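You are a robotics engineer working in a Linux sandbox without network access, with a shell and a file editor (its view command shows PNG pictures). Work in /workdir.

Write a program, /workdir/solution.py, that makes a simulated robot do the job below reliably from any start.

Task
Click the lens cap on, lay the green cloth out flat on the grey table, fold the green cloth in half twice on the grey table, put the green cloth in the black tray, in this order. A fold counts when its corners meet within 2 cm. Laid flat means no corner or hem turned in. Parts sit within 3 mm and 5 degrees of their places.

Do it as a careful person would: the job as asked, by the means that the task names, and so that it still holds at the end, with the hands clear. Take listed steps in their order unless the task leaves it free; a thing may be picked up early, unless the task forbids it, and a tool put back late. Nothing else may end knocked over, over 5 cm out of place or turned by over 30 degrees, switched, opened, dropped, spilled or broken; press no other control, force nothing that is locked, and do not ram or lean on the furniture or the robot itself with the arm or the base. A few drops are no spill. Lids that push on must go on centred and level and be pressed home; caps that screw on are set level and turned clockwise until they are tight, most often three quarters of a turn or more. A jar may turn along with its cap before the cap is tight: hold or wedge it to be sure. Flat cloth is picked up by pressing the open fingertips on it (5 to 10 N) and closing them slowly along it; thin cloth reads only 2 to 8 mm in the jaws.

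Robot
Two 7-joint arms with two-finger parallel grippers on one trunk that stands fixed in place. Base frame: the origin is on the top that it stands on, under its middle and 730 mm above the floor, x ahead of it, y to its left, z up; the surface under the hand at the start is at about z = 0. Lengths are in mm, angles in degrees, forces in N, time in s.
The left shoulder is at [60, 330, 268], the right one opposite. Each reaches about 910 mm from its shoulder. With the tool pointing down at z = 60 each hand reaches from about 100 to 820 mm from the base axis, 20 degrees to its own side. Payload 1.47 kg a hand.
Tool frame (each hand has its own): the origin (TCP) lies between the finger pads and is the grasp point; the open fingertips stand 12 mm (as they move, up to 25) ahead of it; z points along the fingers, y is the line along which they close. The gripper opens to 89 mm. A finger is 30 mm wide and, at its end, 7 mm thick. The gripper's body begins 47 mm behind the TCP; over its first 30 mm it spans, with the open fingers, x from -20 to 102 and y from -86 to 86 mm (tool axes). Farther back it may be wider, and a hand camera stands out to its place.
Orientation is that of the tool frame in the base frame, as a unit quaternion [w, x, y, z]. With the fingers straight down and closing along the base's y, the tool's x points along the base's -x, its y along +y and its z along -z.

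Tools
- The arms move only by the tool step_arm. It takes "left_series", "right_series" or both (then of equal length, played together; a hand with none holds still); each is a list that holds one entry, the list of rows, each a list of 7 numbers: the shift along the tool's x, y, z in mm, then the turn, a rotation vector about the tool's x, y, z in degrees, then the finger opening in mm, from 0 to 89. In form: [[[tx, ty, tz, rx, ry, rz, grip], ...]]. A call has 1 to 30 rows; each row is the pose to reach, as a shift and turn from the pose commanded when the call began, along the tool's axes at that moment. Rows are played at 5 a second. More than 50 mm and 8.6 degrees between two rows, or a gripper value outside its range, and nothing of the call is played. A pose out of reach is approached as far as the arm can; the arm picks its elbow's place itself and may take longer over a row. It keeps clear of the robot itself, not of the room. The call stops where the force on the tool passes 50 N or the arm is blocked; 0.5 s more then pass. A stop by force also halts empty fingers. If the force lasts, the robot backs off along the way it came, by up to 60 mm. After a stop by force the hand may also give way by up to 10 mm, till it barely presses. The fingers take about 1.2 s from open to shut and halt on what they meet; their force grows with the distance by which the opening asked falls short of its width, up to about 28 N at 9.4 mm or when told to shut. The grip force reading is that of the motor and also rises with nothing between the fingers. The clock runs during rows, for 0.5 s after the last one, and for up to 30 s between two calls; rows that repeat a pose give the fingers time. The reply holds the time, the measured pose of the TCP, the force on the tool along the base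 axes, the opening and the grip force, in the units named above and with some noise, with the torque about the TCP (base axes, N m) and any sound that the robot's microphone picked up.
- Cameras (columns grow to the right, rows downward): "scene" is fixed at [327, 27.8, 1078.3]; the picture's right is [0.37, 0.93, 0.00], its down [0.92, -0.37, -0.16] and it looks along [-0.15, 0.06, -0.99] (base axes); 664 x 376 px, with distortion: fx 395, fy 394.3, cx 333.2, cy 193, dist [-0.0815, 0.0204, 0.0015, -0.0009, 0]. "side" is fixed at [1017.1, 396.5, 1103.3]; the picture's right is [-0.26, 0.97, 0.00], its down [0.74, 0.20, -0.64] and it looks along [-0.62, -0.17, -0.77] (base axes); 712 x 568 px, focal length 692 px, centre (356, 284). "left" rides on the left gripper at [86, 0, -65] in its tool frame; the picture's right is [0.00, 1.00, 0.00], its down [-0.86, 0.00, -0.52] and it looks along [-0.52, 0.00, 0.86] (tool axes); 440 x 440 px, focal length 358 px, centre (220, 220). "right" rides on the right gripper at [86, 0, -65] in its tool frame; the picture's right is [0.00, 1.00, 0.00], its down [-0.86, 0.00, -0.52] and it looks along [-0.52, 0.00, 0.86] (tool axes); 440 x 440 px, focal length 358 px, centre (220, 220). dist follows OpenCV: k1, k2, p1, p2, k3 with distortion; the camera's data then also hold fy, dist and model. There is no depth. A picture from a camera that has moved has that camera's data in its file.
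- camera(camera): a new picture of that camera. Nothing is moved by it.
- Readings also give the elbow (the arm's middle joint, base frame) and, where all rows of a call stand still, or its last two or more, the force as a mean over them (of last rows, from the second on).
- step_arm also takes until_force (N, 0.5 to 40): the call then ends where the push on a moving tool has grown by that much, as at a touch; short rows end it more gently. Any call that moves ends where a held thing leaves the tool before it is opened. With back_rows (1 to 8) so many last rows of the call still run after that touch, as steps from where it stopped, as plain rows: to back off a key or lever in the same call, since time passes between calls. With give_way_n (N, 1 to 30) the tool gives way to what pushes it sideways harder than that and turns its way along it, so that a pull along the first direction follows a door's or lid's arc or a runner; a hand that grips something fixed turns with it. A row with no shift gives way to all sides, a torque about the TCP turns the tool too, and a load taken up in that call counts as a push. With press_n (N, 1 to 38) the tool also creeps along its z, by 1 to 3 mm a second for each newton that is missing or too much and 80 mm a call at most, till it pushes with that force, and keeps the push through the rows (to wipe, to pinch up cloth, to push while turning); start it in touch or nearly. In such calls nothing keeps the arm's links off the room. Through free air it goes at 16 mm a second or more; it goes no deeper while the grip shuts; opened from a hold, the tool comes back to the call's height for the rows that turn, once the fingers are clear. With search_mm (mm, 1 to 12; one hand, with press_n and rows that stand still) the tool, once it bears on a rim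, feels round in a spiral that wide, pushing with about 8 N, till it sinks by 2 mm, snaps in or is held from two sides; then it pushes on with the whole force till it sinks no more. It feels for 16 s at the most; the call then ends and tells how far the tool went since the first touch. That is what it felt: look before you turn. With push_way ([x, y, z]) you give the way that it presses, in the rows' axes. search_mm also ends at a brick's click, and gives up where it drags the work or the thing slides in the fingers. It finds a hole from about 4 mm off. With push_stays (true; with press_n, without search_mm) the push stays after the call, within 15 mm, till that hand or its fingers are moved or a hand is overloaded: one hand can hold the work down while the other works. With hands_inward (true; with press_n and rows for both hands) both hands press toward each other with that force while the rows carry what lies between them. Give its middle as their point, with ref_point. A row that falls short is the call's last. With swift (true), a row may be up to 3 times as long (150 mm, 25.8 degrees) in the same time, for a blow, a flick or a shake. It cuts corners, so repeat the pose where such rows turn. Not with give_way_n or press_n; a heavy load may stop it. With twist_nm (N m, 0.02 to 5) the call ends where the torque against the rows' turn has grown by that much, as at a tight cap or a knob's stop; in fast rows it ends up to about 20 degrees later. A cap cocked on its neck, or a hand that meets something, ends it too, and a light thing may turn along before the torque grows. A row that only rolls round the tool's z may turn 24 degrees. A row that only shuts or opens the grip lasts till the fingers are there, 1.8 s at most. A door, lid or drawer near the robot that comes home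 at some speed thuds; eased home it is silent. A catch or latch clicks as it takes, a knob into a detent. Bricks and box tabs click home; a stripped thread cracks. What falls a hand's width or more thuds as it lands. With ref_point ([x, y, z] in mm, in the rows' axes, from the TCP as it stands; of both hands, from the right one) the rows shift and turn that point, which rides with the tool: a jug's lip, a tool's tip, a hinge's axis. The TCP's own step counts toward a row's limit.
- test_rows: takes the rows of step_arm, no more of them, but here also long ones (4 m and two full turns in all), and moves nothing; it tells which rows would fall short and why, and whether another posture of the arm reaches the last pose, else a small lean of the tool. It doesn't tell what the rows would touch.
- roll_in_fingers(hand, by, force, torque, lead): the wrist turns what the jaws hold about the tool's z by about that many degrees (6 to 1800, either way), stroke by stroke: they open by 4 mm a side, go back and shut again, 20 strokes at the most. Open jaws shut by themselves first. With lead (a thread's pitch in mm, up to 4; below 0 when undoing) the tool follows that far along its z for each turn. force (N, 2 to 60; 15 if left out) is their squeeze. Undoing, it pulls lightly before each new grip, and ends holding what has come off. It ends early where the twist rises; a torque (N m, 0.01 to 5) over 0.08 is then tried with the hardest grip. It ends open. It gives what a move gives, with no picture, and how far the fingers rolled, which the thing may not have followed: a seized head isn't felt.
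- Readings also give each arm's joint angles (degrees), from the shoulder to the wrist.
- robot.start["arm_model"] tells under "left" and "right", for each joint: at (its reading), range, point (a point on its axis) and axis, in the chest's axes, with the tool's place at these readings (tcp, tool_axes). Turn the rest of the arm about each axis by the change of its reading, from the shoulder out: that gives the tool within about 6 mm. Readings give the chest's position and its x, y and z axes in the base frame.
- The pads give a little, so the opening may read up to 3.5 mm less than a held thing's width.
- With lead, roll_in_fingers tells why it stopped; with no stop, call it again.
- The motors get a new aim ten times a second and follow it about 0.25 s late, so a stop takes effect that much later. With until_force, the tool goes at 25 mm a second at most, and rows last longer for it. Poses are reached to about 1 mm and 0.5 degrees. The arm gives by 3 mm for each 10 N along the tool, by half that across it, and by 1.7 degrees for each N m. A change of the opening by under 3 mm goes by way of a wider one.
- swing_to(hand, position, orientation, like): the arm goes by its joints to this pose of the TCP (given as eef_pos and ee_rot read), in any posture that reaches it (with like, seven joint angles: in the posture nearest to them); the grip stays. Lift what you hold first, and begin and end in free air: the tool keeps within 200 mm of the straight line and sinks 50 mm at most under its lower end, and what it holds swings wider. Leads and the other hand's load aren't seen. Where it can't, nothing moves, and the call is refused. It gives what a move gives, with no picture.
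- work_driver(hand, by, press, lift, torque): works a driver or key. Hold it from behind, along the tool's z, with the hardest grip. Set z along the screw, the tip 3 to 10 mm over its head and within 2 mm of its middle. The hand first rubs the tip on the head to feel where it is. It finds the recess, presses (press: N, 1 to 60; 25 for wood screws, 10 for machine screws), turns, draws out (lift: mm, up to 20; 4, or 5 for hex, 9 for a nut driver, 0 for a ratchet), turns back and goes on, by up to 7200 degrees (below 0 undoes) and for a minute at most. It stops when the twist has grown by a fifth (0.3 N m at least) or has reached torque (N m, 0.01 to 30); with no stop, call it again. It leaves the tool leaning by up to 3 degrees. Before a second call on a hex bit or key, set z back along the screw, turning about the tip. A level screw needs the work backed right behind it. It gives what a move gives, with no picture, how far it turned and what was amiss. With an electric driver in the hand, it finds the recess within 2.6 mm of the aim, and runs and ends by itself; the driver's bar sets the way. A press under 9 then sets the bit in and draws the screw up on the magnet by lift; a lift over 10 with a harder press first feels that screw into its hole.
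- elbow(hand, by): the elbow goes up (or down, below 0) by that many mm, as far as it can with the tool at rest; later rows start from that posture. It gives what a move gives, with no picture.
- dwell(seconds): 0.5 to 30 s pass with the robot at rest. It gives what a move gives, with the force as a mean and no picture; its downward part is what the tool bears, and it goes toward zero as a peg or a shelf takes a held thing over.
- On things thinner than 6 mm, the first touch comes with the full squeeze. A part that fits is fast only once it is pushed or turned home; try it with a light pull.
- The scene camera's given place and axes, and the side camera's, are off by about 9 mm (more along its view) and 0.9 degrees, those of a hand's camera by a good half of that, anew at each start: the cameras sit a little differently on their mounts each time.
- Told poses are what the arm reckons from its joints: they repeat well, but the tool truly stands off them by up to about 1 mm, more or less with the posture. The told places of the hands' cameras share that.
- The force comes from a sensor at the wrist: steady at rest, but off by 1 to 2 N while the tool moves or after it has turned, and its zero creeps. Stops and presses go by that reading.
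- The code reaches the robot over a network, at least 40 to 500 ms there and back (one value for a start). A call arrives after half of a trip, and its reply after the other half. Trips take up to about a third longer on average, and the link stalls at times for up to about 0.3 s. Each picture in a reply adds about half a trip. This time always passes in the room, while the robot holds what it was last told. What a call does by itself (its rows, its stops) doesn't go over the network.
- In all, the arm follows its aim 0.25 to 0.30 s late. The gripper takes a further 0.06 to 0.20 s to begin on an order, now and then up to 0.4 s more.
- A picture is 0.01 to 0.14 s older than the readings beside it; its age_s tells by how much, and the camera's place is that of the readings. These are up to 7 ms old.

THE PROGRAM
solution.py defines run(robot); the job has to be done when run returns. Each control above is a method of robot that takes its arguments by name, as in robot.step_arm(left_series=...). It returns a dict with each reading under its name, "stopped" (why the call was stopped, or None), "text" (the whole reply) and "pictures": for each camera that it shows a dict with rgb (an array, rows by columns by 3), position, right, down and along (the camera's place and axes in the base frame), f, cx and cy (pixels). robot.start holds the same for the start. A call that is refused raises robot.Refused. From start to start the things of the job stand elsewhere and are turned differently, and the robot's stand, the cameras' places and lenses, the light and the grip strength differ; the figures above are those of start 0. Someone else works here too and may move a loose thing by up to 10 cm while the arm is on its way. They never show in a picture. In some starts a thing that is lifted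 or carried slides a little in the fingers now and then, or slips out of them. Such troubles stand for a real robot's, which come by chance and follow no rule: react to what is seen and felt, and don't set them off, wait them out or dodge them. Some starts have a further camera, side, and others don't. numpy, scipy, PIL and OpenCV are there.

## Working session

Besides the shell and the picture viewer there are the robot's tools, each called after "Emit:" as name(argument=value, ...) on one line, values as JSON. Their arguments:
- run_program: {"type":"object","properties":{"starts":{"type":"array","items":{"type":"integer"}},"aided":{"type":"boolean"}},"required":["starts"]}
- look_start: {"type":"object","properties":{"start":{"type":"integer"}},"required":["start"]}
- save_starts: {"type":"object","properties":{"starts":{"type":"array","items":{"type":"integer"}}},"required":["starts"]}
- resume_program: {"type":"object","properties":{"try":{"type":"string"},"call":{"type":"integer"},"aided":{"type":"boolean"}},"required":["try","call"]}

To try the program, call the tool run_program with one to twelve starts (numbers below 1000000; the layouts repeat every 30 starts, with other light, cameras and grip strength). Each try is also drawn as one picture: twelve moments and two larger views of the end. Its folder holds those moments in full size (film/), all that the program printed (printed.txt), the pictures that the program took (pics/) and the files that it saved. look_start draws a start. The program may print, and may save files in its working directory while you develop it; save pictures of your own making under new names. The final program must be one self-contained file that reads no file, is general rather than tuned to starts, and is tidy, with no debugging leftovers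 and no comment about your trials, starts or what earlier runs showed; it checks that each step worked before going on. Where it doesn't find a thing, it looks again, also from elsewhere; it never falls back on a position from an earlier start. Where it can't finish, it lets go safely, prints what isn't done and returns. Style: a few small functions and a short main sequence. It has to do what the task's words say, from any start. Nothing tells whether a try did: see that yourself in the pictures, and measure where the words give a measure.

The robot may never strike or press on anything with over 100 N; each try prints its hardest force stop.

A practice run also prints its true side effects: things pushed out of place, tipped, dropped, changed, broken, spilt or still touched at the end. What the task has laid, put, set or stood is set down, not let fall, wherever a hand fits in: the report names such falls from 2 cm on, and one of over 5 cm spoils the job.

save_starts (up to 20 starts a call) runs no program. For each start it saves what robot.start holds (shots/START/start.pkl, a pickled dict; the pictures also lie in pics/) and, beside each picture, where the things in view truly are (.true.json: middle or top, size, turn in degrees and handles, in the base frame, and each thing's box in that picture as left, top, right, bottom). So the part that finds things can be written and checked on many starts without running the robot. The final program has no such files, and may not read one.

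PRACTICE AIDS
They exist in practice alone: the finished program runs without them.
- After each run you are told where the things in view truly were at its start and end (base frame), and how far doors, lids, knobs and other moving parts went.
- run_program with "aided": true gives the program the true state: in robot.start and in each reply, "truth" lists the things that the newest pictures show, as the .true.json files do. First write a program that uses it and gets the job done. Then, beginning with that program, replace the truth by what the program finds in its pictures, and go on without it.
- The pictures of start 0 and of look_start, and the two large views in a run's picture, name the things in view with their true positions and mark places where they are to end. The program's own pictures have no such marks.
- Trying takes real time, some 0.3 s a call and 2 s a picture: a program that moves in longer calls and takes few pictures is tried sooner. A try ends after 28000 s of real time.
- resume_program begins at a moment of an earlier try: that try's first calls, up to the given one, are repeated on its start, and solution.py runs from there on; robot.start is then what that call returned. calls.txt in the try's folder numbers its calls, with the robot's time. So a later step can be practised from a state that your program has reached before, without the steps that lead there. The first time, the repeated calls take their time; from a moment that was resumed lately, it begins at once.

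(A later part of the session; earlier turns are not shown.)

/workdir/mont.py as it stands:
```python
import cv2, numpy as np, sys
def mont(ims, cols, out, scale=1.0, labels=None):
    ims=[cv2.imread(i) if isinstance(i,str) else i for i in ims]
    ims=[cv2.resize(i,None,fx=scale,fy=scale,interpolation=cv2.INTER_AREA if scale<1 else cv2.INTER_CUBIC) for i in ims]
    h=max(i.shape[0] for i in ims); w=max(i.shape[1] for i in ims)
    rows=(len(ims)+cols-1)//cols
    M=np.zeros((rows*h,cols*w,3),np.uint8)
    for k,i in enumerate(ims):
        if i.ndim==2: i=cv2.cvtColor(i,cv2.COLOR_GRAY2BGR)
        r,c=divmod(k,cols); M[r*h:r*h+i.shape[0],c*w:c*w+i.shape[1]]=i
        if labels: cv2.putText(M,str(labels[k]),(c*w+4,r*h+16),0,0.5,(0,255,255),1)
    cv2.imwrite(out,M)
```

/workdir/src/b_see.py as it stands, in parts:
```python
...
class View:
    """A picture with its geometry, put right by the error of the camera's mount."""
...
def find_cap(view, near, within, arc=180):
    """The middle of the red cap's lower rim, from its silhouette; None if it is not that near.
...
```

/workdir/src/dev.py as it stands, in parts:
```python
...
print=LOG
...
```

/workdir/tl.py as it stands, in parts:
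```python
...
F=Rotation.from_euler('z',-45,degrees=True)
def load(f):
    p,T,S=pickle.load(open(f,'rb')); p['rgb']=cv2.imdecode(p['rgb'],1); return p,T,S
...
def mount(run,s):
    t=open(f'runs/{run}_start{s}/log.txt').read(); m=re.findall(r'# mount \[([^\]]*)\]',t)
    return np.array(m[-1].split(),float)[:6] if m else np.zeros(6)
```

```bash
cd /workdir && cat src/e_cloth.py
```

```text
# ---------------------------------------------------------------- handling the cloth

ALONG = {LEFT: aim(-90), RIGHT: aim(-90)}                   # the fingers close along the line
ACROSS = {LEFT: aim(0, 15), RIGHT: aim(0)}                  # or across it,
LEANING_APART = {LEFT: aim(0, -12), RIGHT: aim(0, 12)}      # also where they have to come close together


class Hold(namedtuple("Hold", "middle line span stance opening", defaults=(ALONG, NIP))):
    """A level line with a hand at each end, the left one ahead; `stance` is each hand's turn from the line."""

    def poses(self, height, middle=None, roll=0.0, grip=None):
        """The poses that have the fingertips on the line, taken to that height and middle."""
        middle = self.middle if middle is None else np.array(middle)
        frame = Rotation.from_euler("ZX", [self.line, roll], degrees=True)
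        return {hand: Pose(at(middle + SIDE[hand] * self.span / 2 * unit(self.line), height)
                           - (frame * turn).apply([0, 0, TIP]), frame * turn, grip)
                for hand, turn in self.stance.items()}

    def shifted(self, rig, shift=(0, 0), up=0.0, apart=0.0, grip=None):
        """The poses that the hands have now, shifted."""
        return {hand: Pose(rig.place(hand) + at(shift + SIDE[hand] * apart / 2 * unit(self.line), up), grip=grip)
                for hand in self.stance}


def hold_between(left, right):
    return Hold((left + right) / 2, bearing(left - right), length(left - right))


def left_hold(rig, point, closing, opening=NIP):
    """The left hand's hold on a point, with the fingers closing that way."""
    return Hold(point, rig.facing(point) + wrap(closing - 90 - rig.facing(point), 180), 0, {LEFT: aim(0)}, opening)


def in_reach(rig, hold):
    return all(228 < length(pose.place[:2] - rig.shoulder[hand]) < REACH for hand, pose in hold.poses(0).items())


def press_on(rig, hold):
    """Press the open fingertips on the cloth; gives the height that they came to."""
    require(rig.move(hold.poses(110, grip=hold.opening)), "the hands can't get over the cloth")
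    rig.move(hold.poses(12), step=30)
    require(not rig.state["stopped"], "the hands met something over the cloth")
    rig.move(hold.shifted(rig), least=5, press_n=7)
    return np.mean([rig.place(hand)[2] for hand in hold.stance]) - TIP


def carry(rig, *waypoints, step=36.0):
    """Move with the cloth in hand, and make sure that it is still there."""
    rig.move(*waypoints, step=step)
    require(not rig.state["stopped"] and all(map(rig.holds, waypoints[0])), "the cloth is not in the fingers")


def pinch(rig, hold):
    """Close the pressed fingertips slowly along the cloth, and lift it a little; gives the new hold."""
    slack = np.clip(hold.span - 160, 0, hold.opening - 6) if hold.stance is ALONG else 0
    press_on(rig, hold)
    rig.move(hold.shifted(rig, apart=-slack, grip=SHUT), least=6, press_n=7)
    rig.move(hold.shifted(rig), least=2, press_n=3)
    carry(rig, hold.shifted(rig, up=30), step=15)
    return hold._replace(span=hold.span - slack)


def slide(rig, hold, pivot, goal, turn=0.0):
    """Slide the cloth under the fingertips, so that its point `pivot` comes to `goal` while it turns by `turn`."""
    shift = goal + (hold.middle - pivot) @ axes(turn) - hold.middle
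    height = press_on(rig, hold)
    rig.move(*(hold._replace(line=hold.line + t * turn).poses(height, hold.middle + t * t * shift)
               for t in np.linspace(0, 1, 2 + int(abs(turn) / 7.5))[1:]), step=16, press_n=7)


def clamp(rig, right, left):
    """Take the ends of a side that juts over the table's edge, with one finger of each hand under all layers."""
    hold = hold_between(left, right)
    hold = hold._replace(middle=hold.middle + FLAP * unit(hold.line + 90), span=max(hold.span - 16, 125),
                         stance=ACROSS if hold.span > 220 else LEANING_APART)

    def lower_finger_at(inward, height, opening):
        inward, height = (inward, height) + (opening / 2, -12.5 * (opening / OPEN) ** 3) @ axes(SCOOP)
        return hold.poses(height, hold.middle + inward * unit(hold.line + 90), SCOOP, opening)

    rig.rise()
    rig.move(hold.poses(110, hold.middle, 10, 76), lower_finger_at(-45, 25, 76))
    require(rig.move(lower_finger_at(-17, -26, 76), step=25), "the fingers don't get under the hem")
    rig.move(lower_finger_at(-8, -5, 76), lower_finger_at(0, 5, 60), lower_finger_at(0, 5, SHUT), least=4)
    PEEK(rig, 'clamped')
    LOG('gaps', rig.gap(LEFT), rig.gap(RIGHT))
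    return hold


def let_hem_fall(rig, hold, way):
    """Open the leading fingers, so that the clamped hem tips over along `way`, and lift the hands off."""
    rig.move(hold.shifted(rig, 14 * unit(way), 1, grip=30), hold.shifted(rig, 24 * unit(way), 45), least=4)


def lay_diagonally(rig, room, hand):
    """Lay the cloth that hangs from one hand down across the free part of the table."""
    middle = room.free_patch(CLOTH)
    end, way, hang = (middle + (120, 105), 39, 380) if hand == LEFT else (middle + (-60, 100), 90, 260)
    hold, start = Hold(end, way, 0, {hand: ALONG[hand]}), end - (hang + 25) * unit(way)
    carry(rig, hold.poses(330, rig.place(hand)[:2]), hold.poses(hang + 60, start))
    carry(rig, hold.poses(hang + 20, start), hold.poses(hang - 12, start + 45 * unit(way)), hold.poses(15), step=26)
    rig.move(hold.shifted(rig, 15 * unit(way), grip=60), least=4)
    rig.rise()


def lift_taut(rig, room, hold):
    """Lift the pinched cloth and draw it taut in the air, along the table; gives the new hold."""
    station = room.free_patch(CLOTH) - (0, 30)
    carry(rig, *(hold._replace(line=(1 - t) * hold.line).poses(170 + 180 * t ** 0.5, (1 - t) * hold.middle + t * station)
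                 for t in np.linspace(0.05, 1, 5)))
    hold = hold._replace(middle=station, line=0)
    rig.move(hold._replace(span=min(hold.span + 150, 390)).poses(350), until_force=2)
    span = length(rig.place(LEFT) - rig.place(RIGHT))
    LOG('span', round(hold.span), round(span), 'gaps', rig.gap(LEFT), rig.gap(RIGHT))
    return hold._replace(span=span - 5)


def draw_in(rig, room, hold, end, roll=0.0):
    """Lower the hanging cloth beside the table and draw it in over the edge."""
    x, beside = end[0], room.edge - 30
    carry(rig, hold.poses(370, (x, beside), -25), hold.poses(150, (x, beside), -10), hold.poses(70, (x, beside + 50)),
          hold.poses(22, end - (0, 45), roll), hold.poses(9, end, roll), step=32)


def set_down(rig, room):
    """After a setback: lay down what the hands still hold of the cloth, and open them."""
    holding = [hand for hand in HANDS if rig.holds(hand) and rig.place(hand)[2] > 70][:1]
    rig.move({hand: Pose(grip=36) for hand in HANDS if hand not in holding})
    rig.rise()
    if holding == [LEFT]:
        rig.go(RIGHT, rig.rest)
    elif holding:
        rig.go(LEFT, Pose(at(rig.shoulder[LEFT] + (400, -100), 300), aim(0)))
    for hand in holding:
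        lay_diagonally(rig, room, hand)


# ---------------------------------------------------------------- spreading the cloth

def pinch_point(cloth, room, near, closing):
    """The point closest to `near` where both fingertips land on cloth that lies firm, with some to spare."""
    points = near + grid((-90, -90), (91, 91), 0, 2)[..., :2].reshape(-1, 2)
    points = points[(cloth.cover(points) > 0.5) & (room.off_lens(points, (134, 40), closing) > 2)]
    for offset in np.linspace(-1, 1, 5) * (NIP / 2 + 9):
        tip = points[:, None] + np.c_[np.full(15, offset), np.linspace(-14, 14, 15)] @ axes(closing)
        firm = (room.margin(tip) > -5) | (room.off_tray(tip) < 0)
        points = points[((cloth.cover(tip) * firm).mean(1) > 0.62) & (abs(room.off_tray(tip) + 5).min(1) > 12)]
    return points[np.argmin(length(points - near))] if len(points) else None


def hold_at_ends(rig, cloth, room, start, end):
    """The hold near two places of the outline; None if the hands can't take it."""
    line = wrap(bearing(end - start) - 35, 180) + 35
    right, left = (pinch_point(cloth, room, place, line) for place in sorted((start, end), key=unit(line).dot))
    if left is None or right is None:
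        return None
    hold = hold_between(left, right)
    return hold if hold.span > 165 and in_reach(rig, hold) else None


def hems(cloth, held_side):
    """(merit, start, end) of the stretches of the outline that look like a free hem, best first."""
    choices = []
    for first, last in permutations(cloth.bends, 2):
        points = cloth.stretch(first, last)
        chord = points[-1] - points[0]
        share, outward = length(chord) / CLOTH, unit(bearing(chord) - 90)
        worse, better = sorted([cloth.bends[first], cloth.bends[last]])
        merit = (np.interp(share, (0.64, 0.92, 0.97), (0.64, 0.92, 0.97 + 1.2 * cloth.spread ** 3)) + better + 0.6 * worse
                 - abs((points - points[0]) @ outward).max() / 40 - 0.7 * (outward @ held_side > 0.8))
        if 0.64 < share < 1.08 and merit > 0.7:
            choices.append((merit, points[0], points[-1]))
    return sorted(choices, key=lambda choice: -choice[0])[:12]


def far_pairs(cloth, random):
    """(0, one, other) of the outline's tips that lie far apart and look most like corners, best first."""
    tips = list(cloth.bends)
    tips = [tips[k] for k in cv2.convexHull(cloth.outline[tips].astype(np.float32), returnPoints=False)[:, 0]]
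    pairs = sorted(combinations(tips, 2), reverse=True, key=lambda pair: random.uniform(0, 0.15) + 0.3 * sum(
        map(cloth.bends.get, pair)) + length(np.subtract(*cloth.outline[list(pair)])) / CLOTH)
    return [(0, *cloth.outline[list(pair)]) for pair in pairs[:12]]


def corner_hold(rig, cloth, room, held_side, random):
    """The left hand's hold on what looks most like a free corner."""
    def merit(index):
        arm = cloth.outline[index] - cloth.middle
        return cloth.bends[index] + (length(arm) - arm @ held_side) / 400 + random.uniform(0, 0.15)

    for index in sorted(cloth.bends, key=merit, reverse=True):
        corner = cloth.outline[index]
        inward = cloth.outline[length(cloth.outline - corner) < 50].mean(0) - corner
        point = pinch_point(cloth, room, corner, bearing(inward) + 90)
        if point is not None and in_reach(rig, hold := left_hold(rig, point, bearing(inward) + 90)):
            return hold
    raise Setback("the cloth offers no hold")


def hang_by_tips(rig, room, hold):
    """Pinch the cloth up at two places, let the rest fall open and lay it down again."""
    hold = lift_taut(rig, room, pinch(rig, hold))
    depth = min(CLOTH, CLOTH ** 2 / (hold.span + 64))
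    draw_in(rig, room, hold, room.free_patch(hold.span + 64, depth, 90) + (0, depth / 2 - 30))
    rig.move(hold.shifted(rig, apart=NIP - 6, grip=NIP), least=4)


def hang_by_hem(rig, room, hold, hem_middle):
    """Slide a whole hem over the table's edge, hang the cloth up by it and lay it down again."""
    x, y = room.free_patch(CLOTH)
    jutting = np.array([x, room.edge - FLAP])
    slide(rig, hold, hem_middle, jutting, -hold.line)
    hold = clamp(rig, jutting - (CLOTH / 2, 0), jutting + (CLOTH / 2, 0))
    carry(rig, hold.poses(110, jutting + (0, 70), 15), hold.poses(350, jutting + (0, 120), -10))
    draw_in(rig, room, hold, jutting + (0, CLOTH - 40), -15)
    let_hem_fall(rig, hold, 90)
    slide(rig, hold._replace(middle=jutting + (0, CLOTH - 70), span=240), jutting - (0, 8), (x, y - CLOTH / 2))


def comb(rig, room, hold):
    """Slide the cloth out by its far side until the near side hangs down and falls open, and slide it back taut."""
    x, y = room.free_patch(CLOTH)
    slide(rig, hold, hold.middle, (x, room.edge + 140), -hold.line)
    rig.move(hold.shifted(rig, (0, y + CLOTH / 2 - 55 - room.edge - 140)), step=14, press_n=7)


def iron(rig, room, cloth, corner):
    """Turn a corner's tip out: one fingertip pins the cloth while the other wipes outward."""
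    way = bearing(corner - cloth.middle)
    hold = left_hold(rig, corner - 42 * unit(way), way, 4)
    if room.off_lens(corner - 18 * unit(way), (140, 50), way) > 0:
        press_on(rig, hold)
        rig.move(hold.shifted(rig, 24 * unit(way), grip=52), least=10, press_n=7)
        rig.rise()


def spread_once(rig, room, cloth, last_move, stuck, random):
    """Make the move that suits how the cloth lies; gives its name."""
    turned_in = [corner for corner in cloth.quadrangle() if 7.5 < length(cloth.outline - corner).min() < 22]
    if cloth.spread > 0.95 and turned_in and last_move != "iron":
        DEBUG(cloth, None, "iron")
        for corner in turned_in:
            iron(rig, room, cloth, corner)
        return "iron"
    held_side = np.array({"corner": unit(39), "tips": (0, 1)}.get(last_move, (0, 0)))
    choices = [] if stuck else hems(cloth, held_side) + far_pairs(cloth, random)
    for merit, start, end in choices:
        way, middle = bearing(end - start), (start + end) / 2
        hold = Hold(middle + 55 * unit(way + 90), wrap(way, 180), 200)
        if merit > 1.6 and length(end - start) > CLOTH - 25 and cloth.spread > 0.6 and in_reach(rig, hold):
            if abs(way) < 50:
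                DEBUG(cloth, hold, f"hem {merit:.2f} {length(end - start):.0f}")
                hang_by_hem(rig, room, hold, middle)
                return "hem"
            if abs(way) > 160 and cloth.spread > 0.75 and last_move != "comb":
                DEBUG(cloth, hold, f"comb {merit:.2f} {length(end - start):.0f}")
                comb(rig, room, hold)
                return "comb"
    for merit, start, end in choices:
        if hold := hold_at_ends(rig, cloth, room, start, end):
            DEBUG(cloth, hold, f"tips {merit:.2f} {length(end - start):.0f}")
            hang_by_tips(rig, room, hold)
            return "tips"
    hold = corner_hold(rig, cloth, room, held_side, random)
    DEBUG(cloth, hold, "corner")
    pinch(rig, hold)
    lay_diagonally(rig, room, LEFT)
    return "corner"


def spread_cloth(rig, room):
    """Work on the cloth until it lies flat as a whole square; gives its outline."""
    random, move, spreads = np.random.default_rng(0), None, []
    for _ in range(ROUNDS):
        view = persist(3, park_tray, rig, room, recover=set_down)
        cloth = first_found(chain([view], lookouts(rig)), Cloth, "the cloth")
        if cloth.spread > 0.9:
            cloth = Cloth(overview(rig, room))
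        whole = (0.96 * CLOTH, 1.05 * CLOTH)
        if cloth.spread > 0.95 and cloth.is_rectangle(whole, whole, 9):
            DEBUG(cloth, None, "flat")
            return cloth
        if rig.state["t"] > TMAX: break  # DEV
        spreads = [cloth.spread] if move == "corner" else spreads + [cloth.spread]
        stuck = (move == "tips" and cloth.spread < 0.3
                 or len(spreads) > 3 and max(spreads[-3:]) < min(spreads[-4] + 0.08, 0.65))
        try:
            move = spread_once(rig, room, cloth, move, stuck, random)
        except Setback as setback:
            print("Trying again:", setback)
            move = None
            set_down(rig, room)
    DEBUG(Cloth(overview(rig, room)), None, "last")
    raise Setback("the cloth won't lie flat")


# ---------------------------------------------------------------- folding the cloth and putting it away

def slide_to_edge(rig, room, cloth, way, x):
    """Turn and slide the cloth until its side that faced `way` juts over the table's edge; gives its outline."""
    goal = np.array([x, room.edge - FLAP])
    for _ in range(4):
        side, opposite = cloth.side_middles(way)
        turn = wrap(-90 - bearing(side - opposite))
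        LOG('edge', (side - goal).round(1), round(turn, 1))
        if abs(cloth.side(way)[:, 1] - goal[1]).max() < 7 and abs(side[0] - goal[0]) < 15:
            return cloth
        if cloth.spread > 0.75:
            hold = Hold(0.82 * side + 0.18 * opposite, -turn, 220)
        elif cloth.spread > 0.37:
            hold = Hold((side + opposite) / 2, 90 - turn, 210)
        else:
            hold = Hold((side + opposite) / 2 + 20 * unit(-135 - turn), 45 - turn, 0, {LEFT: ALONG[LEFT]}, 80)
        slide(rig, hold, side, goal, turn)
        cloth, way = Cloth(overview(rig, room)), -90
        DEBUG(cloth, None, "fold-edge")
    raise Setback("the cloth won't come to the table's edge")


def fold(rig, room, cloth):
    """Lay the side that juts over the table's edge on the opposite one."""
    hold, far = clamp(rig, *cloth.side(-90)), hold_between(*cloth.side(90))
    stroke = far.middle - 42 * unit(far.line + 90) - hold.middle
    path = [hold._replace(line=hold.line + t * (far.line - hold.line)).poses(height, hold.middle + t * stroke, roll)
            for t, height, roll in ((0.1, 40, SCOOP), (0.35, 95, 15), (0.55, 102, 5), (0.85, 46, -8), (1, 12, -18))]
    carry(rig, *path, step=16)
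    PEEK(rig, 'down')
    let_hem_fall(rig, hold, far.line + 90)
    return Cloth(overview(rig, room), 4)


def fold_twice(rig, room, cloth):
    cloth = fold(rig, room, slide_to_edge(rig, room, cloth, -90, room.free_patch(CLOTH)[0]))
    DEBUG(cloth, None, "fold1")
    CHECK(cloth.is_rectangle((140, 162), (300, 326), 10), "the first fold is not even")
    return fold_again(rig, room, cloth)


def fold_again(rig, room, cloth):
    cloth = fold(rig, room, slide_to_edge(rig, room, cloth, 180, room.end - 235))
    DEBUG(cloth, None, "fold2")
    CHECK(cloth.is_rectangle((140, 168), (140, 168), 12), "the second fold is not even")
    return cloth


def put_in_tray(rig, room, cloth):
    """Lift the cloth by its four hems and lay it in the tray."""
    cloth = slide_to_edge(rig, room, cloth, 180, room.end - 255)
    room.tray = find_tray(overview(rig, room, wide=True), room.tray)
    hold = clamp(rig, *cloth.side(-90))
    carry(rig, hold.poses(60, hold.middle + (0, 25), 15), hold.poses(175, hold.middle + (0, 110)), step=20)
    hold = hold._replace(line=room.tray[2])
    middle, inward = room.tray[:2] + 30 * unit(hold.line), unit(hold.line + 90)
    carry(rig, hold.poses(175, middle + 75 * inward), step=22)
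    PEEK(rig, 'hung')
    carry(rig, *(hold.poses(height, middle + along * inward, roll) for height, along, roll in
                 ((140, 75, 0), (112, 55, 0), (45, -10, 5), (TRAY_FLOOR + 9, -42, 10))), step=14)
    PEEK(rig, 'laid')
    let_hem_fall(rig, hold, hold.line - 90)
    cloth = Cloth(overview(rig, room, wide=True), 10)
    DEBUG(cloth, None, "tray")
    CHECK(cloth.is_rectangle((140, 168), (140, 168), 12) and room.off_tray(cloth.outline).max() < 0,
          "the cloth doesn't lie neatly in the tray")
```

```bash
cd /workdir && cat rs.sh lf.sh lg.py mt.py pk.py tl.py ed.py; ls ex; ls runs | tail -20
```

```text
#!/usr/bin/env bash
# rs.sh RUN_startN ex/file.py : practice build for a resume; the file defines trial(rig, room)
bash mk.sh "$3"
python3 - "$1" "$2" <<'P'
import sys,re
t=open(f'runs/{sys.argv[1]}/log.txt').read()
err=[float(v) for v in re.search(r'# mount \[([^\]]*)\]',t)[1].split()][:6]
yaw,edge,end=map(float,re.search(r'# table (\S+) (\S+) (\S+)',t).groups())
open('solution.py','a').write(f'''
def _run(robot):
    rig=Rig(robot); rig.use_frame({yaw}); rig.camera_error=np.array({err})
    LOG('mount',rig.camera_error); LOG('table',{yaw},{edge},{end})
    rig.grip={{h:(SHUT if rig.gap(h)<12 else rig.grip[h]) for h in HANDS}}
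    try: rig.call('camera',camera='side'); SPY.start['pictures']={{'side':0}}
    except Setback: pass
    rig.call('camera',camera='scene')
    T=SPY.T; tray=T.get('black tray') or T['cloth tray']
    room=Room({edge},{end},at(rig.frame.apply(tray.get('centre') or tray['top']),tray['yaw']-{yaw}))
    room.tray_home=np.array([440.,-150,0]); room.lens=rig.frame.apply((T.get('camera lens') or dict(centre=[192,286,30]))['centre'])
    trial(rig,room)
'''+open(sys.argv[2]).read())
P
python3 -c "import solution"
sed -E 's/\[[0-9]+s t=/[t=/; s/ T \[[^]]*\]//; s/, /,/g' runs/$1_start$2/log.txt | cut -c1-${3:-170}
import sys,glob,re
run=sys.argv[1]
st=sys.argv[2].split(',') if len(sys.argv)>2 else sorted((d.split('start')[1] for d in glob.glob(f'runs/{run}_*')),key=int)
for s in st:
    print('==',s); g={}
    for l in open(f'runs/{run}_start{s}/log.txt'):
        m=re.search(r'\] (left|right) .* gap (\S+) (\S+)',l)
        if m: g[m[1][0]]=m[2]+'/'+m[3]
        if l.startswith('CLOTH'): print(' ',l[6:].strip().replace(', ',',').replace(' {}',''),*[k+v for k,v in sorted(g.items()) if float(v.split('/')[0])<20])
        elif ('>>' in l and 'taken' not in l) or 'STOP' in l or 'REFUSED' in l or l.startswith('#'): print(' ',l.strip()[:170])
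import sys,glob,re
from mont import *
# mt.py run starts tags cols scale: crops of debug views with given tags round the cloth
run=sys.argv[1]; ims=[];lab=[]
half=int(sys.argv[6]) if len(sys.argv)>6 else 130
st=sys.argv[2].split(',') if sys.argv[2]!='all' else sorted((d.split('start')[1] for d in glob.glob(f'runs/{run}_*')),key=int)
for s in st:
    for n,tag in re.findall(r'CLOTH (\d+) \S+ (\S+)',open(f'runs/{run}_start{s}/log.txt').read()):
        if re.match(sys.argv[3],tag):
            im=cv2.imread(f'runs/{run}_start{s}/d{int(n):03d}.jpg'); f=im.astype(float)
            m=(f[...,1]>1.3*f[...,2]+3)&(f[...,1]>1.2*f[...,0]+3); c=np.median(np.argwhere(m),0)[::-1]
            k=220/half; M=np.array([[k,0,220-k*c[0]],[0,k,220-k*c[1]]])
            g=150/np.median(f[m][:,1])
            ims.append(np.clip(cv2.warpAffine(im,M,(440,440),flags=cv2.INTER_CUBIC)*g,0,255).astype(np.uint8)); lab.append(f'{s} {n} {tag}')
mont(ims,int(sys.argv[4]),'v/a.png',float(sys.argv[5]),lab)
# pk.py RUN starts lo hi [cols] [half]: crops of the peek pictures round the cloth
from tl import *
import json
run=sys.argv[1]; ims=[];lab=[]
half=int(sys.argv[6]) if len(sys.argv)>6 else 90
for s in sys.argv[2].split(','):
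    t=open(f'runs/{run}_start{s}/log.txt').read()
    ms=re.findall(r'PEEK (\d+) (\S+)',t)[int(sys.argv[3]):int(sys.argv[4]) or None]
    for n,tag in ms:
        f=glob.glob(f'runs/{run}_start{s}/p{int(n):03d}_*.pkl')[0]
        p,T,S=load(f); v=View(p,F,np.zeros(6)); c=v.project(F.apply(T['green cloth']['centre']))
        k=220/half*692/p['f']
        M=np.array([[k,0,220-k*c[0]],[0,k,220-k*c[1]]]); ims.append(cv2.warpAffine(p['rgb'][...,::-1].copy(),M,(440,440),flags=cv2.INTER_CUBIC)); lab.append(f'{s} {n} {tag}')
mont(ims,int(sys.argv[5]) if len(sys.argv)>5 else 4,'v/a.png',float(sys.argv[7]) if len(sys.argv)>7 else 0.9,lab)
import pickle,cv2,numpy as np,glob,sys,re
def LOG(*a): pass
for f in ('a_rig','b_see','c_room'): exec(open(f'src/{f}.py').read())
from mont import mont
np.set_printoptions(precision=2,suppress=True,linewidth=200)
F=Rotation.from_euler('z',-45,degrees=True)
def load(f):
    p,T,S=pickle.load(open(f,'rb')); p['rgb']=cv2.imdecode(p['rgb'],1); return p,T,S
def starts(run): return sorted((int(d.split('start')[1]) for d in glob.glob(f'runs/{run}_*')))
def mount(run,s):
    t=open(f'runs/{run}_start{s}/log.txt').read(); m=re.findall(r'# mount \[([^\]]*)\]',t)
    return np.array(m[-1].split(),float)[:6] if m else np.zeros(6)
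import re
def sub(f,a,b,n=1):
    s=open(f).read(); assert s.count(a)>=1,(f,a); assert n!=1 or s.count(a)==1,('many',a); open(f,'w').write(s.replace(a,b))
def fn(f,name,new):
    """replace a top-level def/class (or method, if name starts with spaces)"""
    s=open(f).read(); ind=len(name)-len(name.lstrip()); p=' '*ind
    m=re.search(rf'^{p}(def|class) {name.strip()}\b.*?(?=^ {{0,{ind}}}\S|\Z)',s,re.S|re.M); assert m,name
    old=m.group(0); tail=old[len(old.rstrip('\n')):]
    open(f,'w').write(s[:m.start()]+(new.strip('\n')+tail if new else '')+s[m.end():])
cur.py
e1.py
e2.py
e3.py
e4.py
e5.py
e6.py
k1.py
k2.py
lib0.py
lib2.py
lib3.py
m7.py
m8.py
s1.py
s2.py
s3.py
s4.py
017_start6
017_start7
018_start19
019_start19
020_start19
021_start19
022_start2
023_start2
024_start1
024_start15
024_start16
024_start19
024_start2
024_start24
024_start25
024_start3
024_start4
024_start5
024_start6
024_start7
```

```bash
cd /workdir && bash lf.sh 024 7 | head -60; echo; bash lf.sh 024 3 | head -80
```

```text
1 [t=3.8] right [42.6,-509.0,300.1] F [-0.1,2.6,-0.8] gap 88.8 0.1 q [1,-29,0,132,0,77,0] E [-261,-207,549] {'hand': 'right'}
2 [t=6.4] left [514.1,23.1,513.8] F [1.0,0.1,0.2] gap 88.8 0.0 q [-10,-34,0,102,0,101,0] E [180,259,541] {'hand': 'left'}
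3 cam left
4 [t=8.3] left [300.6,-99.6,513.7] F [1.3,0.4,0.3] gap 88.8 0.0 q [40,-34,0,102,0,101,0] E [264,308,541] {'hand': 'left'}
5 cam left
6 [t=10.8] left [560.8,-132.3,511.0] F [0.6,0.4,-0.1] gap 88.8 0.1 q [45,3,-56,69,23,112,-95] E [320,146,559] 
7 cam left
8 [t=13.3] left [497.7,-116.1,510.9] F [1.3,1.0,0.3] gap 88.8 0.1 q [37,-28,-20,100,-6,88,-10] E [279,286,550] 
9 cam left
10 [t=15.9] left [457.1,-172.5,509.7] F [1.2,0.5,0.3] gap 88.8 0.2 q [23,-12,6,86,-17,100,68] E [267,197,566] 
11 cam left
# mount [ 2.7800e+00  1.2500e+00  1.7400e+00  6.1000e-01 -1.2000e-01 -5.1000e-01
  4.8028e+02  2.4142e+02  2.7225e+02  5.2911e+02] [ 0.1 -0.1 -0.1 -0.1 -0.  -0.1  0.3  0.   0.1  0.2 -0.1  0.  -0.3  0.1]
# table 45.5 -329 656
# tray [ 390.9 -157.7   -3. ] 0.51
12 [t=19.7] left [514.8,24.3,513.8] F [1.4,0.7,0.1] gap 88.8 0.0 q [-10,-34,0,102,0,101,0] E [179,259,541] {'hand': 'left'}
13 cam left
# lens [342.  91.   0.] 0.5 0.12
14 [t=23.0] left [368.8,52.2,161.1] F [0.4,-0.1,0.2] gap 88.8 0.1 q [1,-27,10,153,3,86,-4] E [210,245,553] 
15 cam left
16 [t=25.7] left [514.6,23.0,513.6] F [1.3,0.4,-0.2] gap 88.8 0.1 q [-9,-34,-1,102,-1,101,1] E [181,262,541] {'hand': 'left'}
17 cam left
18 [t=29.7] left [616.4,179.3,131.6] F [0.6,-0.1,0.1] gap 88.8 0.2 q [-23,11,-21,121,3,82,-3] E [378,169,547] 
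19 cam left
20  >> every row is in reach
21 [t=31.7] left [575.4,180.8,97.3] F [0.6,-0.2,0.1] gap 73.9 0.0 q [-22,7,-21,132,2,74,-2] E [363,175,552] 
22 cam left
23 [t=33.3] left [575.3,180.6,97.2] F [0.4,-0.3,-0.2] gap 73.9 0.3 q [-22,7,-21,132,2,74,-2] E [363,175,552] 
# Trying again: the cap has been moved
24 [t=34.8] left [514.0,23.5,514.3] F [1.1,0.6,0.3] gap 73.9 0.1 q [-10,-34,0,102,0,101,0] E [178,259,540] {'hand': 'left'}
25 cam left
# lens [343.  90.   0.] 0.61 0.08
26 [t=38.1] left [367.2,53.8,162.0] F [0.6,-0.1,-0.2] gap 73.9 0.0 q [0,-26,10,153,3,87,-4] E [209,245,553] 
27 cam left
28 [t=40.8] left [514.8,22.5,513.3] F [1.1,0.4,0.3] gap 73.9 0.0 q [-9,-34,-1,102,0,101,0] E [180,261,541] {'hand': 'left'}
29 cam left
30 [t=44.8] left [615.9,182.2,133.1] F [0.4,-0.1,0.4] gap 73.9 0.0 q [-23,10,-21,121,3,82,-3] E [376,171,548] 
31 cam left
32  >> every row is in reach
33 [t=46.8] left [575.6,180.5,97.5] F [0.2,0.1,-0.2] gap 73.9 0.0 q [-22,7,-21,132,2,74,-2] E [361,175,553] 
34 cam left
35 [t=48.3] left [575.7,180.5,97.6] F [0.2,0.2,-0.2] gap 73.9 0.2 q [-22,7,-21,132,2,74,-2] E [361,175,553] 
# Trying again: the cap has been moved
36 [t=50.7] left [515.5,24.0,513.7] F [1.6,0.3,0.3] gap 73.9 0.1 q [-10,-34,0,102,0,101,0] E [179,260,541] {'hand': 'left'}
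37 cam left
# lens [342.  90.   0.] 0.48 0.08
38 [t=54.7] left [369.3,52.0,161.9] F [0.1,-0.3,0.1] gap 73.9 0.0 q [0,-27,10,153,3,86,-4] E [209,245,553] 
39 cam left
40 [t=57.4] left [514.8,23.5,513.1] F [1.1,0.4,0.4] gap 73.9 0.0 q [-9,-34,-1,102,0,101,1] E [181,262,541] {'hand': 'left'}
41 cam left
42 [t=61.3] left [617.1,179.7,133.0] F [0.4,-0.1,0.2] gap 73.9 0.1 q [-23,10,-21,121,3,82,-3] E [377,170,547] 
43 cam left
44  >> every row is in reach
45 [t=63.3] left [574.7,181.2,97.1] F [0.4,-0.0,0.3] gap 73.9 0.0 q [-22,8,-21,132,2,74,-2] E [363,175,552] 
46 cam left
47 [t=64.8] left [574.9,181.2,97.3] F [0.4,-0.0,0.0] gap 73.9 0.2 q [-22,8,-21,132,2,74,-2] E [363,175,552] 
# Trying again: the cap has been moved
48 [t=67.2] left [515.8,24.1,513.8] F [0.9,0.2,0.4] gap 73.9 0.0 q [-10,-34,0,102,0,101,0] E [179,259,541] {'hand': 'left'}
49 cam left
# lens [341.  92.   0.] 0.49 0.07

1 [t=3.5] right [41.8,-509.0,300.1] F [-0.4,-0.2,0.4] gap 88.7 0.1 q [0,-29,0,132,0,77,0] E [-259,-206,549] {'hand': 'right'}
2 [t=6.1] left [514.5,23.3,514.4] F [0.1,-0.2,0.4] gap 88.7 0.1 q [-10,-34,0,101,0,101,0] E [180,259,541] {'hand': 'left'}
3 cam left
4 [t=8.0] left [301.2,-99.2,514.0] F [0.1,-0.1,0.3] gap 88.7 0.1 q [40,-34,0,102,0,101,0] E [264,310,541] {'hand': 'left'}
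5 cam left
6 [t=10.4] left [545.8,-104.6,509.9] F [-0.1,-0.1,0.2] gap 88.7 0.0 q [54,-9,-55,76,13,109,-88] E [320,199,562] 
7 cam left
8 [t=13.0] left [482.9,-89.2,510.2] F [0.1,-0.1,0.0] gap 88.7 0.0 q [32,-33,-16,104,-6,89,-10] E [263,308,541] 
9 cam left
10 [t=15.5] left [441.9,-145.0,510.4] F [-0.2,0.2,0.0] gap 88.7 0.0 q [16,-18,11,91,-15,100,68] E [248,221,563] 
11 cam left
# mount [-4.2900e+00 -4.3800e+00 -1.0100e+00  1.5000e-01  2.4000e-01  8.0000e-02
  4.6214e+02  2.4865e+02  3.1271e+02  5.0313e+02] [ 0.1 -0.2 -0.  -0.  -0.1 -0.2 -0.2  0.2 -0.2 -0.  -0.   0.   0.   0.1
  0.3  0.1]
# table 45.5 -329 654
# tray [ 448.6 -174.1   -1. ] 0.57
12 [t=19.1] left [514.1,23.8,514.0] F [-0.3,-0.1,0.5] gap 88.7 0.2 q [-10,-34,0,101,0,101,0] E [179,260,541] {'hand': 'left'}
13 cam left
# lens [232. -58.   0.] 0.2 0.06
14 [t=21.1] left [300.4,-99.8,513.5] F [0.1,-0.1,0.4] gap 88.7 0.1 q [40,-34,0,102,0,101,0] E [264,309,541] {'hand': 'left'}
15 cam left
# lens [190. -75.   0.] 0.7 0.09
16 [t=24.4] left [174.4,-120.1,161.9] F [0.3,-0.4,1.1] gap 88.7 0.0 q [47,5,16,122,-1,86,1] E [258,114,555] 
17 cam left
18 [t=27.2] left [515.5,23.2,513.4] F [0.0,0.0,0.4] gap 88.7 0.1 q [-10,-34,0,102,0,101,0] E [180,260,541] {'hand': 'left'}
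19 cam left
20 [t=31.2] left [625.2,126.4,132.4] F [0.4,-0.4,0.6] gap 88.7 0.0 q [-20,13,-15,118,3,83,-3] E [385,155,542] 
21 cam left
22  >> every row is in reach
23 [t=33.2] left [580.1,132.9,98.6] F [0.6,-0.4,0.8] gap 74.0 0.1 q [-19,2,-15,137,0,66,0] E [334,177,560] 
24 cam left
25 [t=34.4] left [580.0,134.5,50.4] F [0.6,-0.6,0.8] gap 74.0 0.1 q [-19,8,-15,139,2,58,-2] E [365,163,551] 
26 [t=35.9] left [581.0,133.1,28.3] F [-0.2,0.1,0.3] gap 74.0 0.1 q [-19,12,-15,139,4,54,-3] E [381,155,544] {'until_force': 4}
27 [t=37.3] left [581.0,133.2,28.3] F [-0.1,0.4,0.5] gap 54.7 27.5 q [-19,12,-15,139,4,54,-3] E [380,155,544] 
28 cam left
29 [t=38.5] left [580.7,133.5,98.5] F [-0.2,-0.1,-0.3] gap 54.7 28.2 q [-19,2,-16,137,1,66,0] E [334,177,560] 
30 [t=41.2] left [420.0,-63.2,98.5] F [0.6,0.7,0.0] gap 40.0 0.0 q [6,-1,9,140,0,66,0] E [297,151,562] 
30  >> stopped in row 11 (left hand): the held thing left the tool; the commanded pose is now the measured one
31 [t=43.2] left [420.9,-62.8,98.2] F [-0.1,0.2,-0.1] gap 74.0 0.1 q [6,-1,9,140,0,66,0] E [297,151,562] 
# Trying again: the left hand is held up
32 [t=44.8] left [514.2,23.6,514.6] F [-0.7,0.8,-0.1] gap 74.0 0.1 q [-10,-34,0,102,0,101,0] E [179,261,541] {'hand': 'left'}
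33 cam left
# lens [231. -58.   0.] 0.21 0.04
34 [t=47.6] left [301.5,-99.4,514.2] F [-0.6,0.4,-0.5] gap 74.0 0.0 q [40,-34,0,102,0,101,0] E [264,310,541] {'hand': 'left'}
35 cam left
# lens [191. -74.   0.] 0.7 0.05
36 [t=50.8] left [175.4,-118.9,161.2] F [0.0,0.3,-0.2] gap 74.0 0.1 q [47,5,16,122,-1,86,1] E [259,113,555] 
37 cam left
38 [t=53.8] left [514.9,22.3,512.8] F [-0.4,0.4,-0.4] gap 74.0 0.0 q [-10,-34,0,102,0,101,0] E [180,260,541] {'hand': 'left'}
39 cam left
40 [t=57.7] left [550.3,-32.2,132.8] F [0.0,0.0,0.2] gap 74.0 0.0 q [-7,12,1,118,0,83,0] E [364,121,544] 
41 cam left
42  >> every row is in reach
43 [t=59.9] left [515.3,-3.7,99.3] F [-0.1,0.1,-0.2] gap 74.0 0.0 q [-7,1,1,137,0,67,0] E [322,153,560] 
44 cam left
45 [t=61.0] left [514.6,-4.5,49.4] F [-0.1,0.0,-0.1] gap 74.0 0.1 q [-7,8,1,139,0,58,0] E [349,132,551] 
46 [t=62.5] left [514.6,-4.8,28.9] F [0.3,0.7,0.6] gap 74.0 0.1 q [-7,11,1,139,0,55,0] E [360,123,545] {'until_force': 4}
47 [t=63.9] left [514.6,-4.9,28.8] F [-0.1,0.1,0.3] gap 54.7 27.9 q [-7,11,1,139,0,55,0] E [360,123,545] 
48 cam left
49 [t=65.1] left [514.6,-4.7,98.7] F [0.1,-0.2,-0.4] gap 54.7 28.0 q [-7,1,1,137,0,67,0] E [322,154,560] 
50 [t=68.1] left [190.2,-73.7,98.1] F [-0.1,-0.4,0.0] gap 54.7 28.3 q [28,-5,35,143,3,66,-2] E [252,163,564] 
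51 cam left
# centre [-3.5 -2.9 -5.9] [-3.2 -1.8  0. ] 0
52 [t=69.3] left [187.0,-76.8,93.1] F [-0.1,0.1,-0.1] gap 54.7 28.2 q [28,-3,35,143,2,65,-1] E [255,157,563] 
53 cam left
# centre [-0.4  0.5 -1. ] [-3.3 -1.7  0. ] 0
54 [t=70.3] left [187.4,-76.4,98.4] F [0.1,-0.1,-0.3] gap 54.7 27.7 q [28,-4,35,143,2,66,-2] E [253,161,563] 
55 [t=74.3] left [515.1,-6.8,96.8] F [-0.0,-0.3,-0.3] gap 54.7 28.5 q [-6,2,1,137,0,66,0] E [324,151,559] 
56 [t=78.0] left [514.0,-4.3,29.4] F [0.1,0.3,0.8] gap 54.7 27.7 q [-6,11,0,139,0,55,0] E [360,122,545] {'until_force': 5}
56  >> stopped in row 2 (left hand): felt
57 [t=79.8] left [514.0,-4.5,29.4] F [0.1,-0.1,0.1] gap 73.6 0.1 q [-6,11,0,139,0,55,0] E [360,122,545] 
58 [t=80.8] left [514.4,-4.0,98.6] F [0.0,0.1,0.0] gap 73.6 0.0 q [-6,1,0,137,0,66,0] E [321,154,560] 
# Trying again: the cap has shifted in the fingers
59 [t=82.5] left [513.8,23.5,513.8] F [-0.1,0.5,-0.4] gap 73.6 0.0 q [-10,-34,0,102,0,101,0] E [178,260,540] {'hand': 'left'}
60 cam left
# lens [230. -59.   0.] 0.2 0.05
61 [t=84.5] left [300.2,-99.8,514.0] F [0.1,0.8,-0.2] gap 73.6 0.0 q [40,-34,0,101,0,101,0] E [264,308,541] {'hand': 'left'}
62 cam left
# lens [191. -76.   0.] 0.65 0.08
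63 [t=87.7] left [177.1,-122.3,161.3] F [0.2,0.1,0.1] gap 73.6 0.1 q [47,5,16,122,-1,86,1] E [258,114,555] 
```

```bash
cd /workdir && bash lf.sh 017 7 | head -40; ls runs | grep -E "start(3|7|2)$"
```

```text
# NIP 32
1 [t=3.9] right [42.6,-509.4,299.7] F [-0.1,2.8,-0.8] gap 88.8 0.1 q [2,-29,-1,132,-1,77,1] E [-262,-210,550] {'hand': 'right'}
2 [t=6.5] left [514.8,23.5,514.3] F [0.8,0.2,0.4] gap 88.8 0.0 q [-10,-34,0,102,0,101,0] E [180,260,541] {'hand': 'left'}
3 cam left
4 [t=8.5] left [300.7,-99.8,513.8] F [1.1,0.4,0.1] gap 88.8 0.0 q [40,-34,0,102,0,101,0] E [264,308,541] {'hand': 'left'}
5 cam left
6 [t=10.8] left [562.3,-131.9,509.5] F [1.3,1.0,0.1] gap 88.8 0.1 q [45,4,-57,69,24,112,-95] E [320,144,559] 
7 cam left
8 [t=13.5] left [497.7,-117.4,511.0] F [0.8,0.5,0.2] gap 88.8 0.1 q [37,-28,-20,100,-6,88,-10] E [280,286,550] 
9 cam left
10 [t=16.2] left [457.4,-172.2,511.1] F [1.5,0.2,0.4] gap 88.8 0.2 q [23,-12,6,86,-17,99,69] E [267,198,566] 
11 cam left
# mount [ 1.9000e+00  3.8000e+00  2.0500e+00  3.7000e-01 -2.3000e-01 -4.6000e-01
  4.7985e+02  2.4119e+02  2.7171e+02  5.2830e+02] [ 0.   0.   0.1 -0.1 -0.1 -0.1  0.   0.1 -0.  -0.1 -0.1  0.1  0.1  0.1]
# table 45.5 -329 657
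# tray [ 392.3 -158.3   -3. ] 0.52
12 [t=20.2] left [515.0,23.8,513.7] F [1.1,-0.1,0.4] gap 88.8 0.0 q [-10,-34,0,102,0,101,0] E [178,260,541] {'hand': 'left'}
13 cam left
# lens [342.  91.   0.] 0.61 0.08
14 [t=23.5] left [368.2,53.8,161.4] F [0.3,0.1,-0.4] gap 88.8 0.1 q [0,-26,10,153,3,86,-3] E [210,245,553] 
15 cam left
16 [t=26.2] left [515.0,22.7,513.2] F [1.3,0.4,0.1] gap 88.8 0.1 q [-9,-33,-1,101,0,101,0] E [182,261,542] {'hand': 'left'}
17 cam left
18 [t=29.4] left [616.5,180.9,131.9] F [-0.0,-0.1,0.5] gap 88.8 0.2 q [-23,11,-21,121,3,82,-3] E [378,170,547] 
19 cam left
20  >> every row is in reach
21 [t=31.4] left [571.9,181.2,97.1] F [0.4,-0.2,0.1] gap 73.9 0.0 q [-22,7,-21,133,2,74,-2] E [359,177,553] 
22 cam left
23 [t=33.3] left [574.0,181.1,49.9] F [0.5,-0.1,-0.2] gap 73.9 0.0 q [-22,14,-21,134,4,67,-4] E [392,163,541] 
24 [t=34.9] left [572.0,181.9,27.2] F [-0.1,0.1,0.4] gap 73.9 0.1 q [-23,17,-20,134,6,63,-5] E [407,158,533] {'until_force': 4}
25 [t=36.2] left [572.0,181.9,27.2] F [-0.0,-0.1,0.4] gap 54.4 28.5 q [-23,17,-20,134,6,63,-5] E [407,158,533] 
26 cam left
27 [t=37.4] left [571.2,181.9,96.8] F [-0.0,-0.4,-0.2] gap 54.4 27.8 q [-22,7,-22,133,2,74,-2] E [360,176,553] 
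28 [t=40.4] left [341.9,94.3,96.7] F [0.0,0.0,0.2] gap 54.4 28.0 q [7,-30,5,168,2,75,-2] E [211,266,549] 
29 cam left
# centre [-0.2 -5.1 -6.7] None 0
30 [t=41.6] left [341.9,89.0,90.3] F [0.1,-0.4,-0.4] gap 54.4 27.8 q [7,-27,5,167,2,73,-2] E [219,256,553] 
31 cam left
# centre [-0.4 -0.2  0.1] [-0.2 -0.   0. ] 0
32 [t=43.4] left [342.0,89.2,82.8] F [-0.1,0.2,0.1] gap 54.4 27.7 q [7,-26,5,168,2,71,-2] E [224,250,555] {'press_n': 6}
006_start2
006_start7
012_start2
012_start3
013_start2
013_start3
014_start2
014_start3
014_start7
015_start3
015_start7
016_start7
017_start2
017_start3
017_start7
022_start2
023_start2
024_start2
024_start3
024_start7
```

```bash
cd /workdir && cat > t9.py <<'E'
from tl import *
ims=[];lab=[]
for run,s,n in (('024',7,22),('017',7,22),('024',3,48),('024',3,51),('024',3,53),('024',3,44)):
    p,T,S=load(f'runs/{run}_start{s}/p{n:03d}_left.pkl'); v=View(p,F,mount(run,s))
    c=F.apply(T['lens cap']['centre']); print(run,s,n,T['lens cap'],c)
    for arc in (180,55): print(arc,find_cap(v,c-(0,0,8),30,arc))
    ims.append(p['rgb'][...,::-1].copy()); lab.append(f'{run} {s} {n}')
mont(ims,3,'v/a.png',1.0,lab)
E
python3 t9.py
```

```text
024 7 22 {'name': 'lens cap', 'centre': [273.0, 527.0, 8.0], 'size': [55.0, 55.0, 16.0], 'yaw': 51.0, 'tilt': 0, 'foot_top_z': [0.0, 16.0]} [565.69 179.61   8.  ]
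180 None
55 [571.4  180.81   0.  ]
017 7 22 {'name': 'lens cap', 'centre': [273.0, 527.0, 8.0], 'size': [55.0, 55.0, 16.0], 'yaw': 51.0, 'tilt': 0, 'foot_top_z': [0.0, 16.0]} [565.69 179.61   8.  ]
180 [569.16 181.55   0.  ]
55 [569.08 181.54   0.  ]
024 3 48 {'name': 'lens cap', 'centre': [365.0, 360.0, 8.0], 'size': [55.0, 55.0, 16.0], 'yaw': -159.0, 'tilt': 0, 'foot_top_z': [0.0, 16.0]} [512.65  -3.54   8.  ]
180 [513.89  -4.33   0.  ]
55 [513.48  -1.11   0.  ]
024 3 51 {'name': 'lens cap', 'centre': [185.0, 85.0, 76.0], 'size': [55.0, 55.0, 16.0], 'yaw': 129.0, 'tilt': 0, 'foot_top_z': [68.0, 85.0]} [190.92 -70.71  76.  ]
180 [190.37 -72.6   68.  ]
55 [190.71 -72.37  68.  ]
024 3 53 {'name': 'lens cap', 'centre': [185.0, 81.0, 71.0], 'size': [55.0, 55.0, 16.0], 'yaw': 130.0, 'tilt': 0, 'foot_top_z': [63.0, 80.0]} [188.09 -73.54  71.  ]
180 [187.26 -75.64  63.  ]
55 [187.45 -75.48  63.  ]
024 3 44 {'name': 'lens cap', 'centre': [365.0, 360.0, 8.0], 'size': [55.0, 55.0, 16.0], 'yaw': -159.0, 'tilt': 0, 'foot_top_z': [0.0, 16.0]} [512.65  -3.54   8.  ]
180 [513.74  -3.54   0.  ]
55 [513.68  -3.6    0.  ]
```

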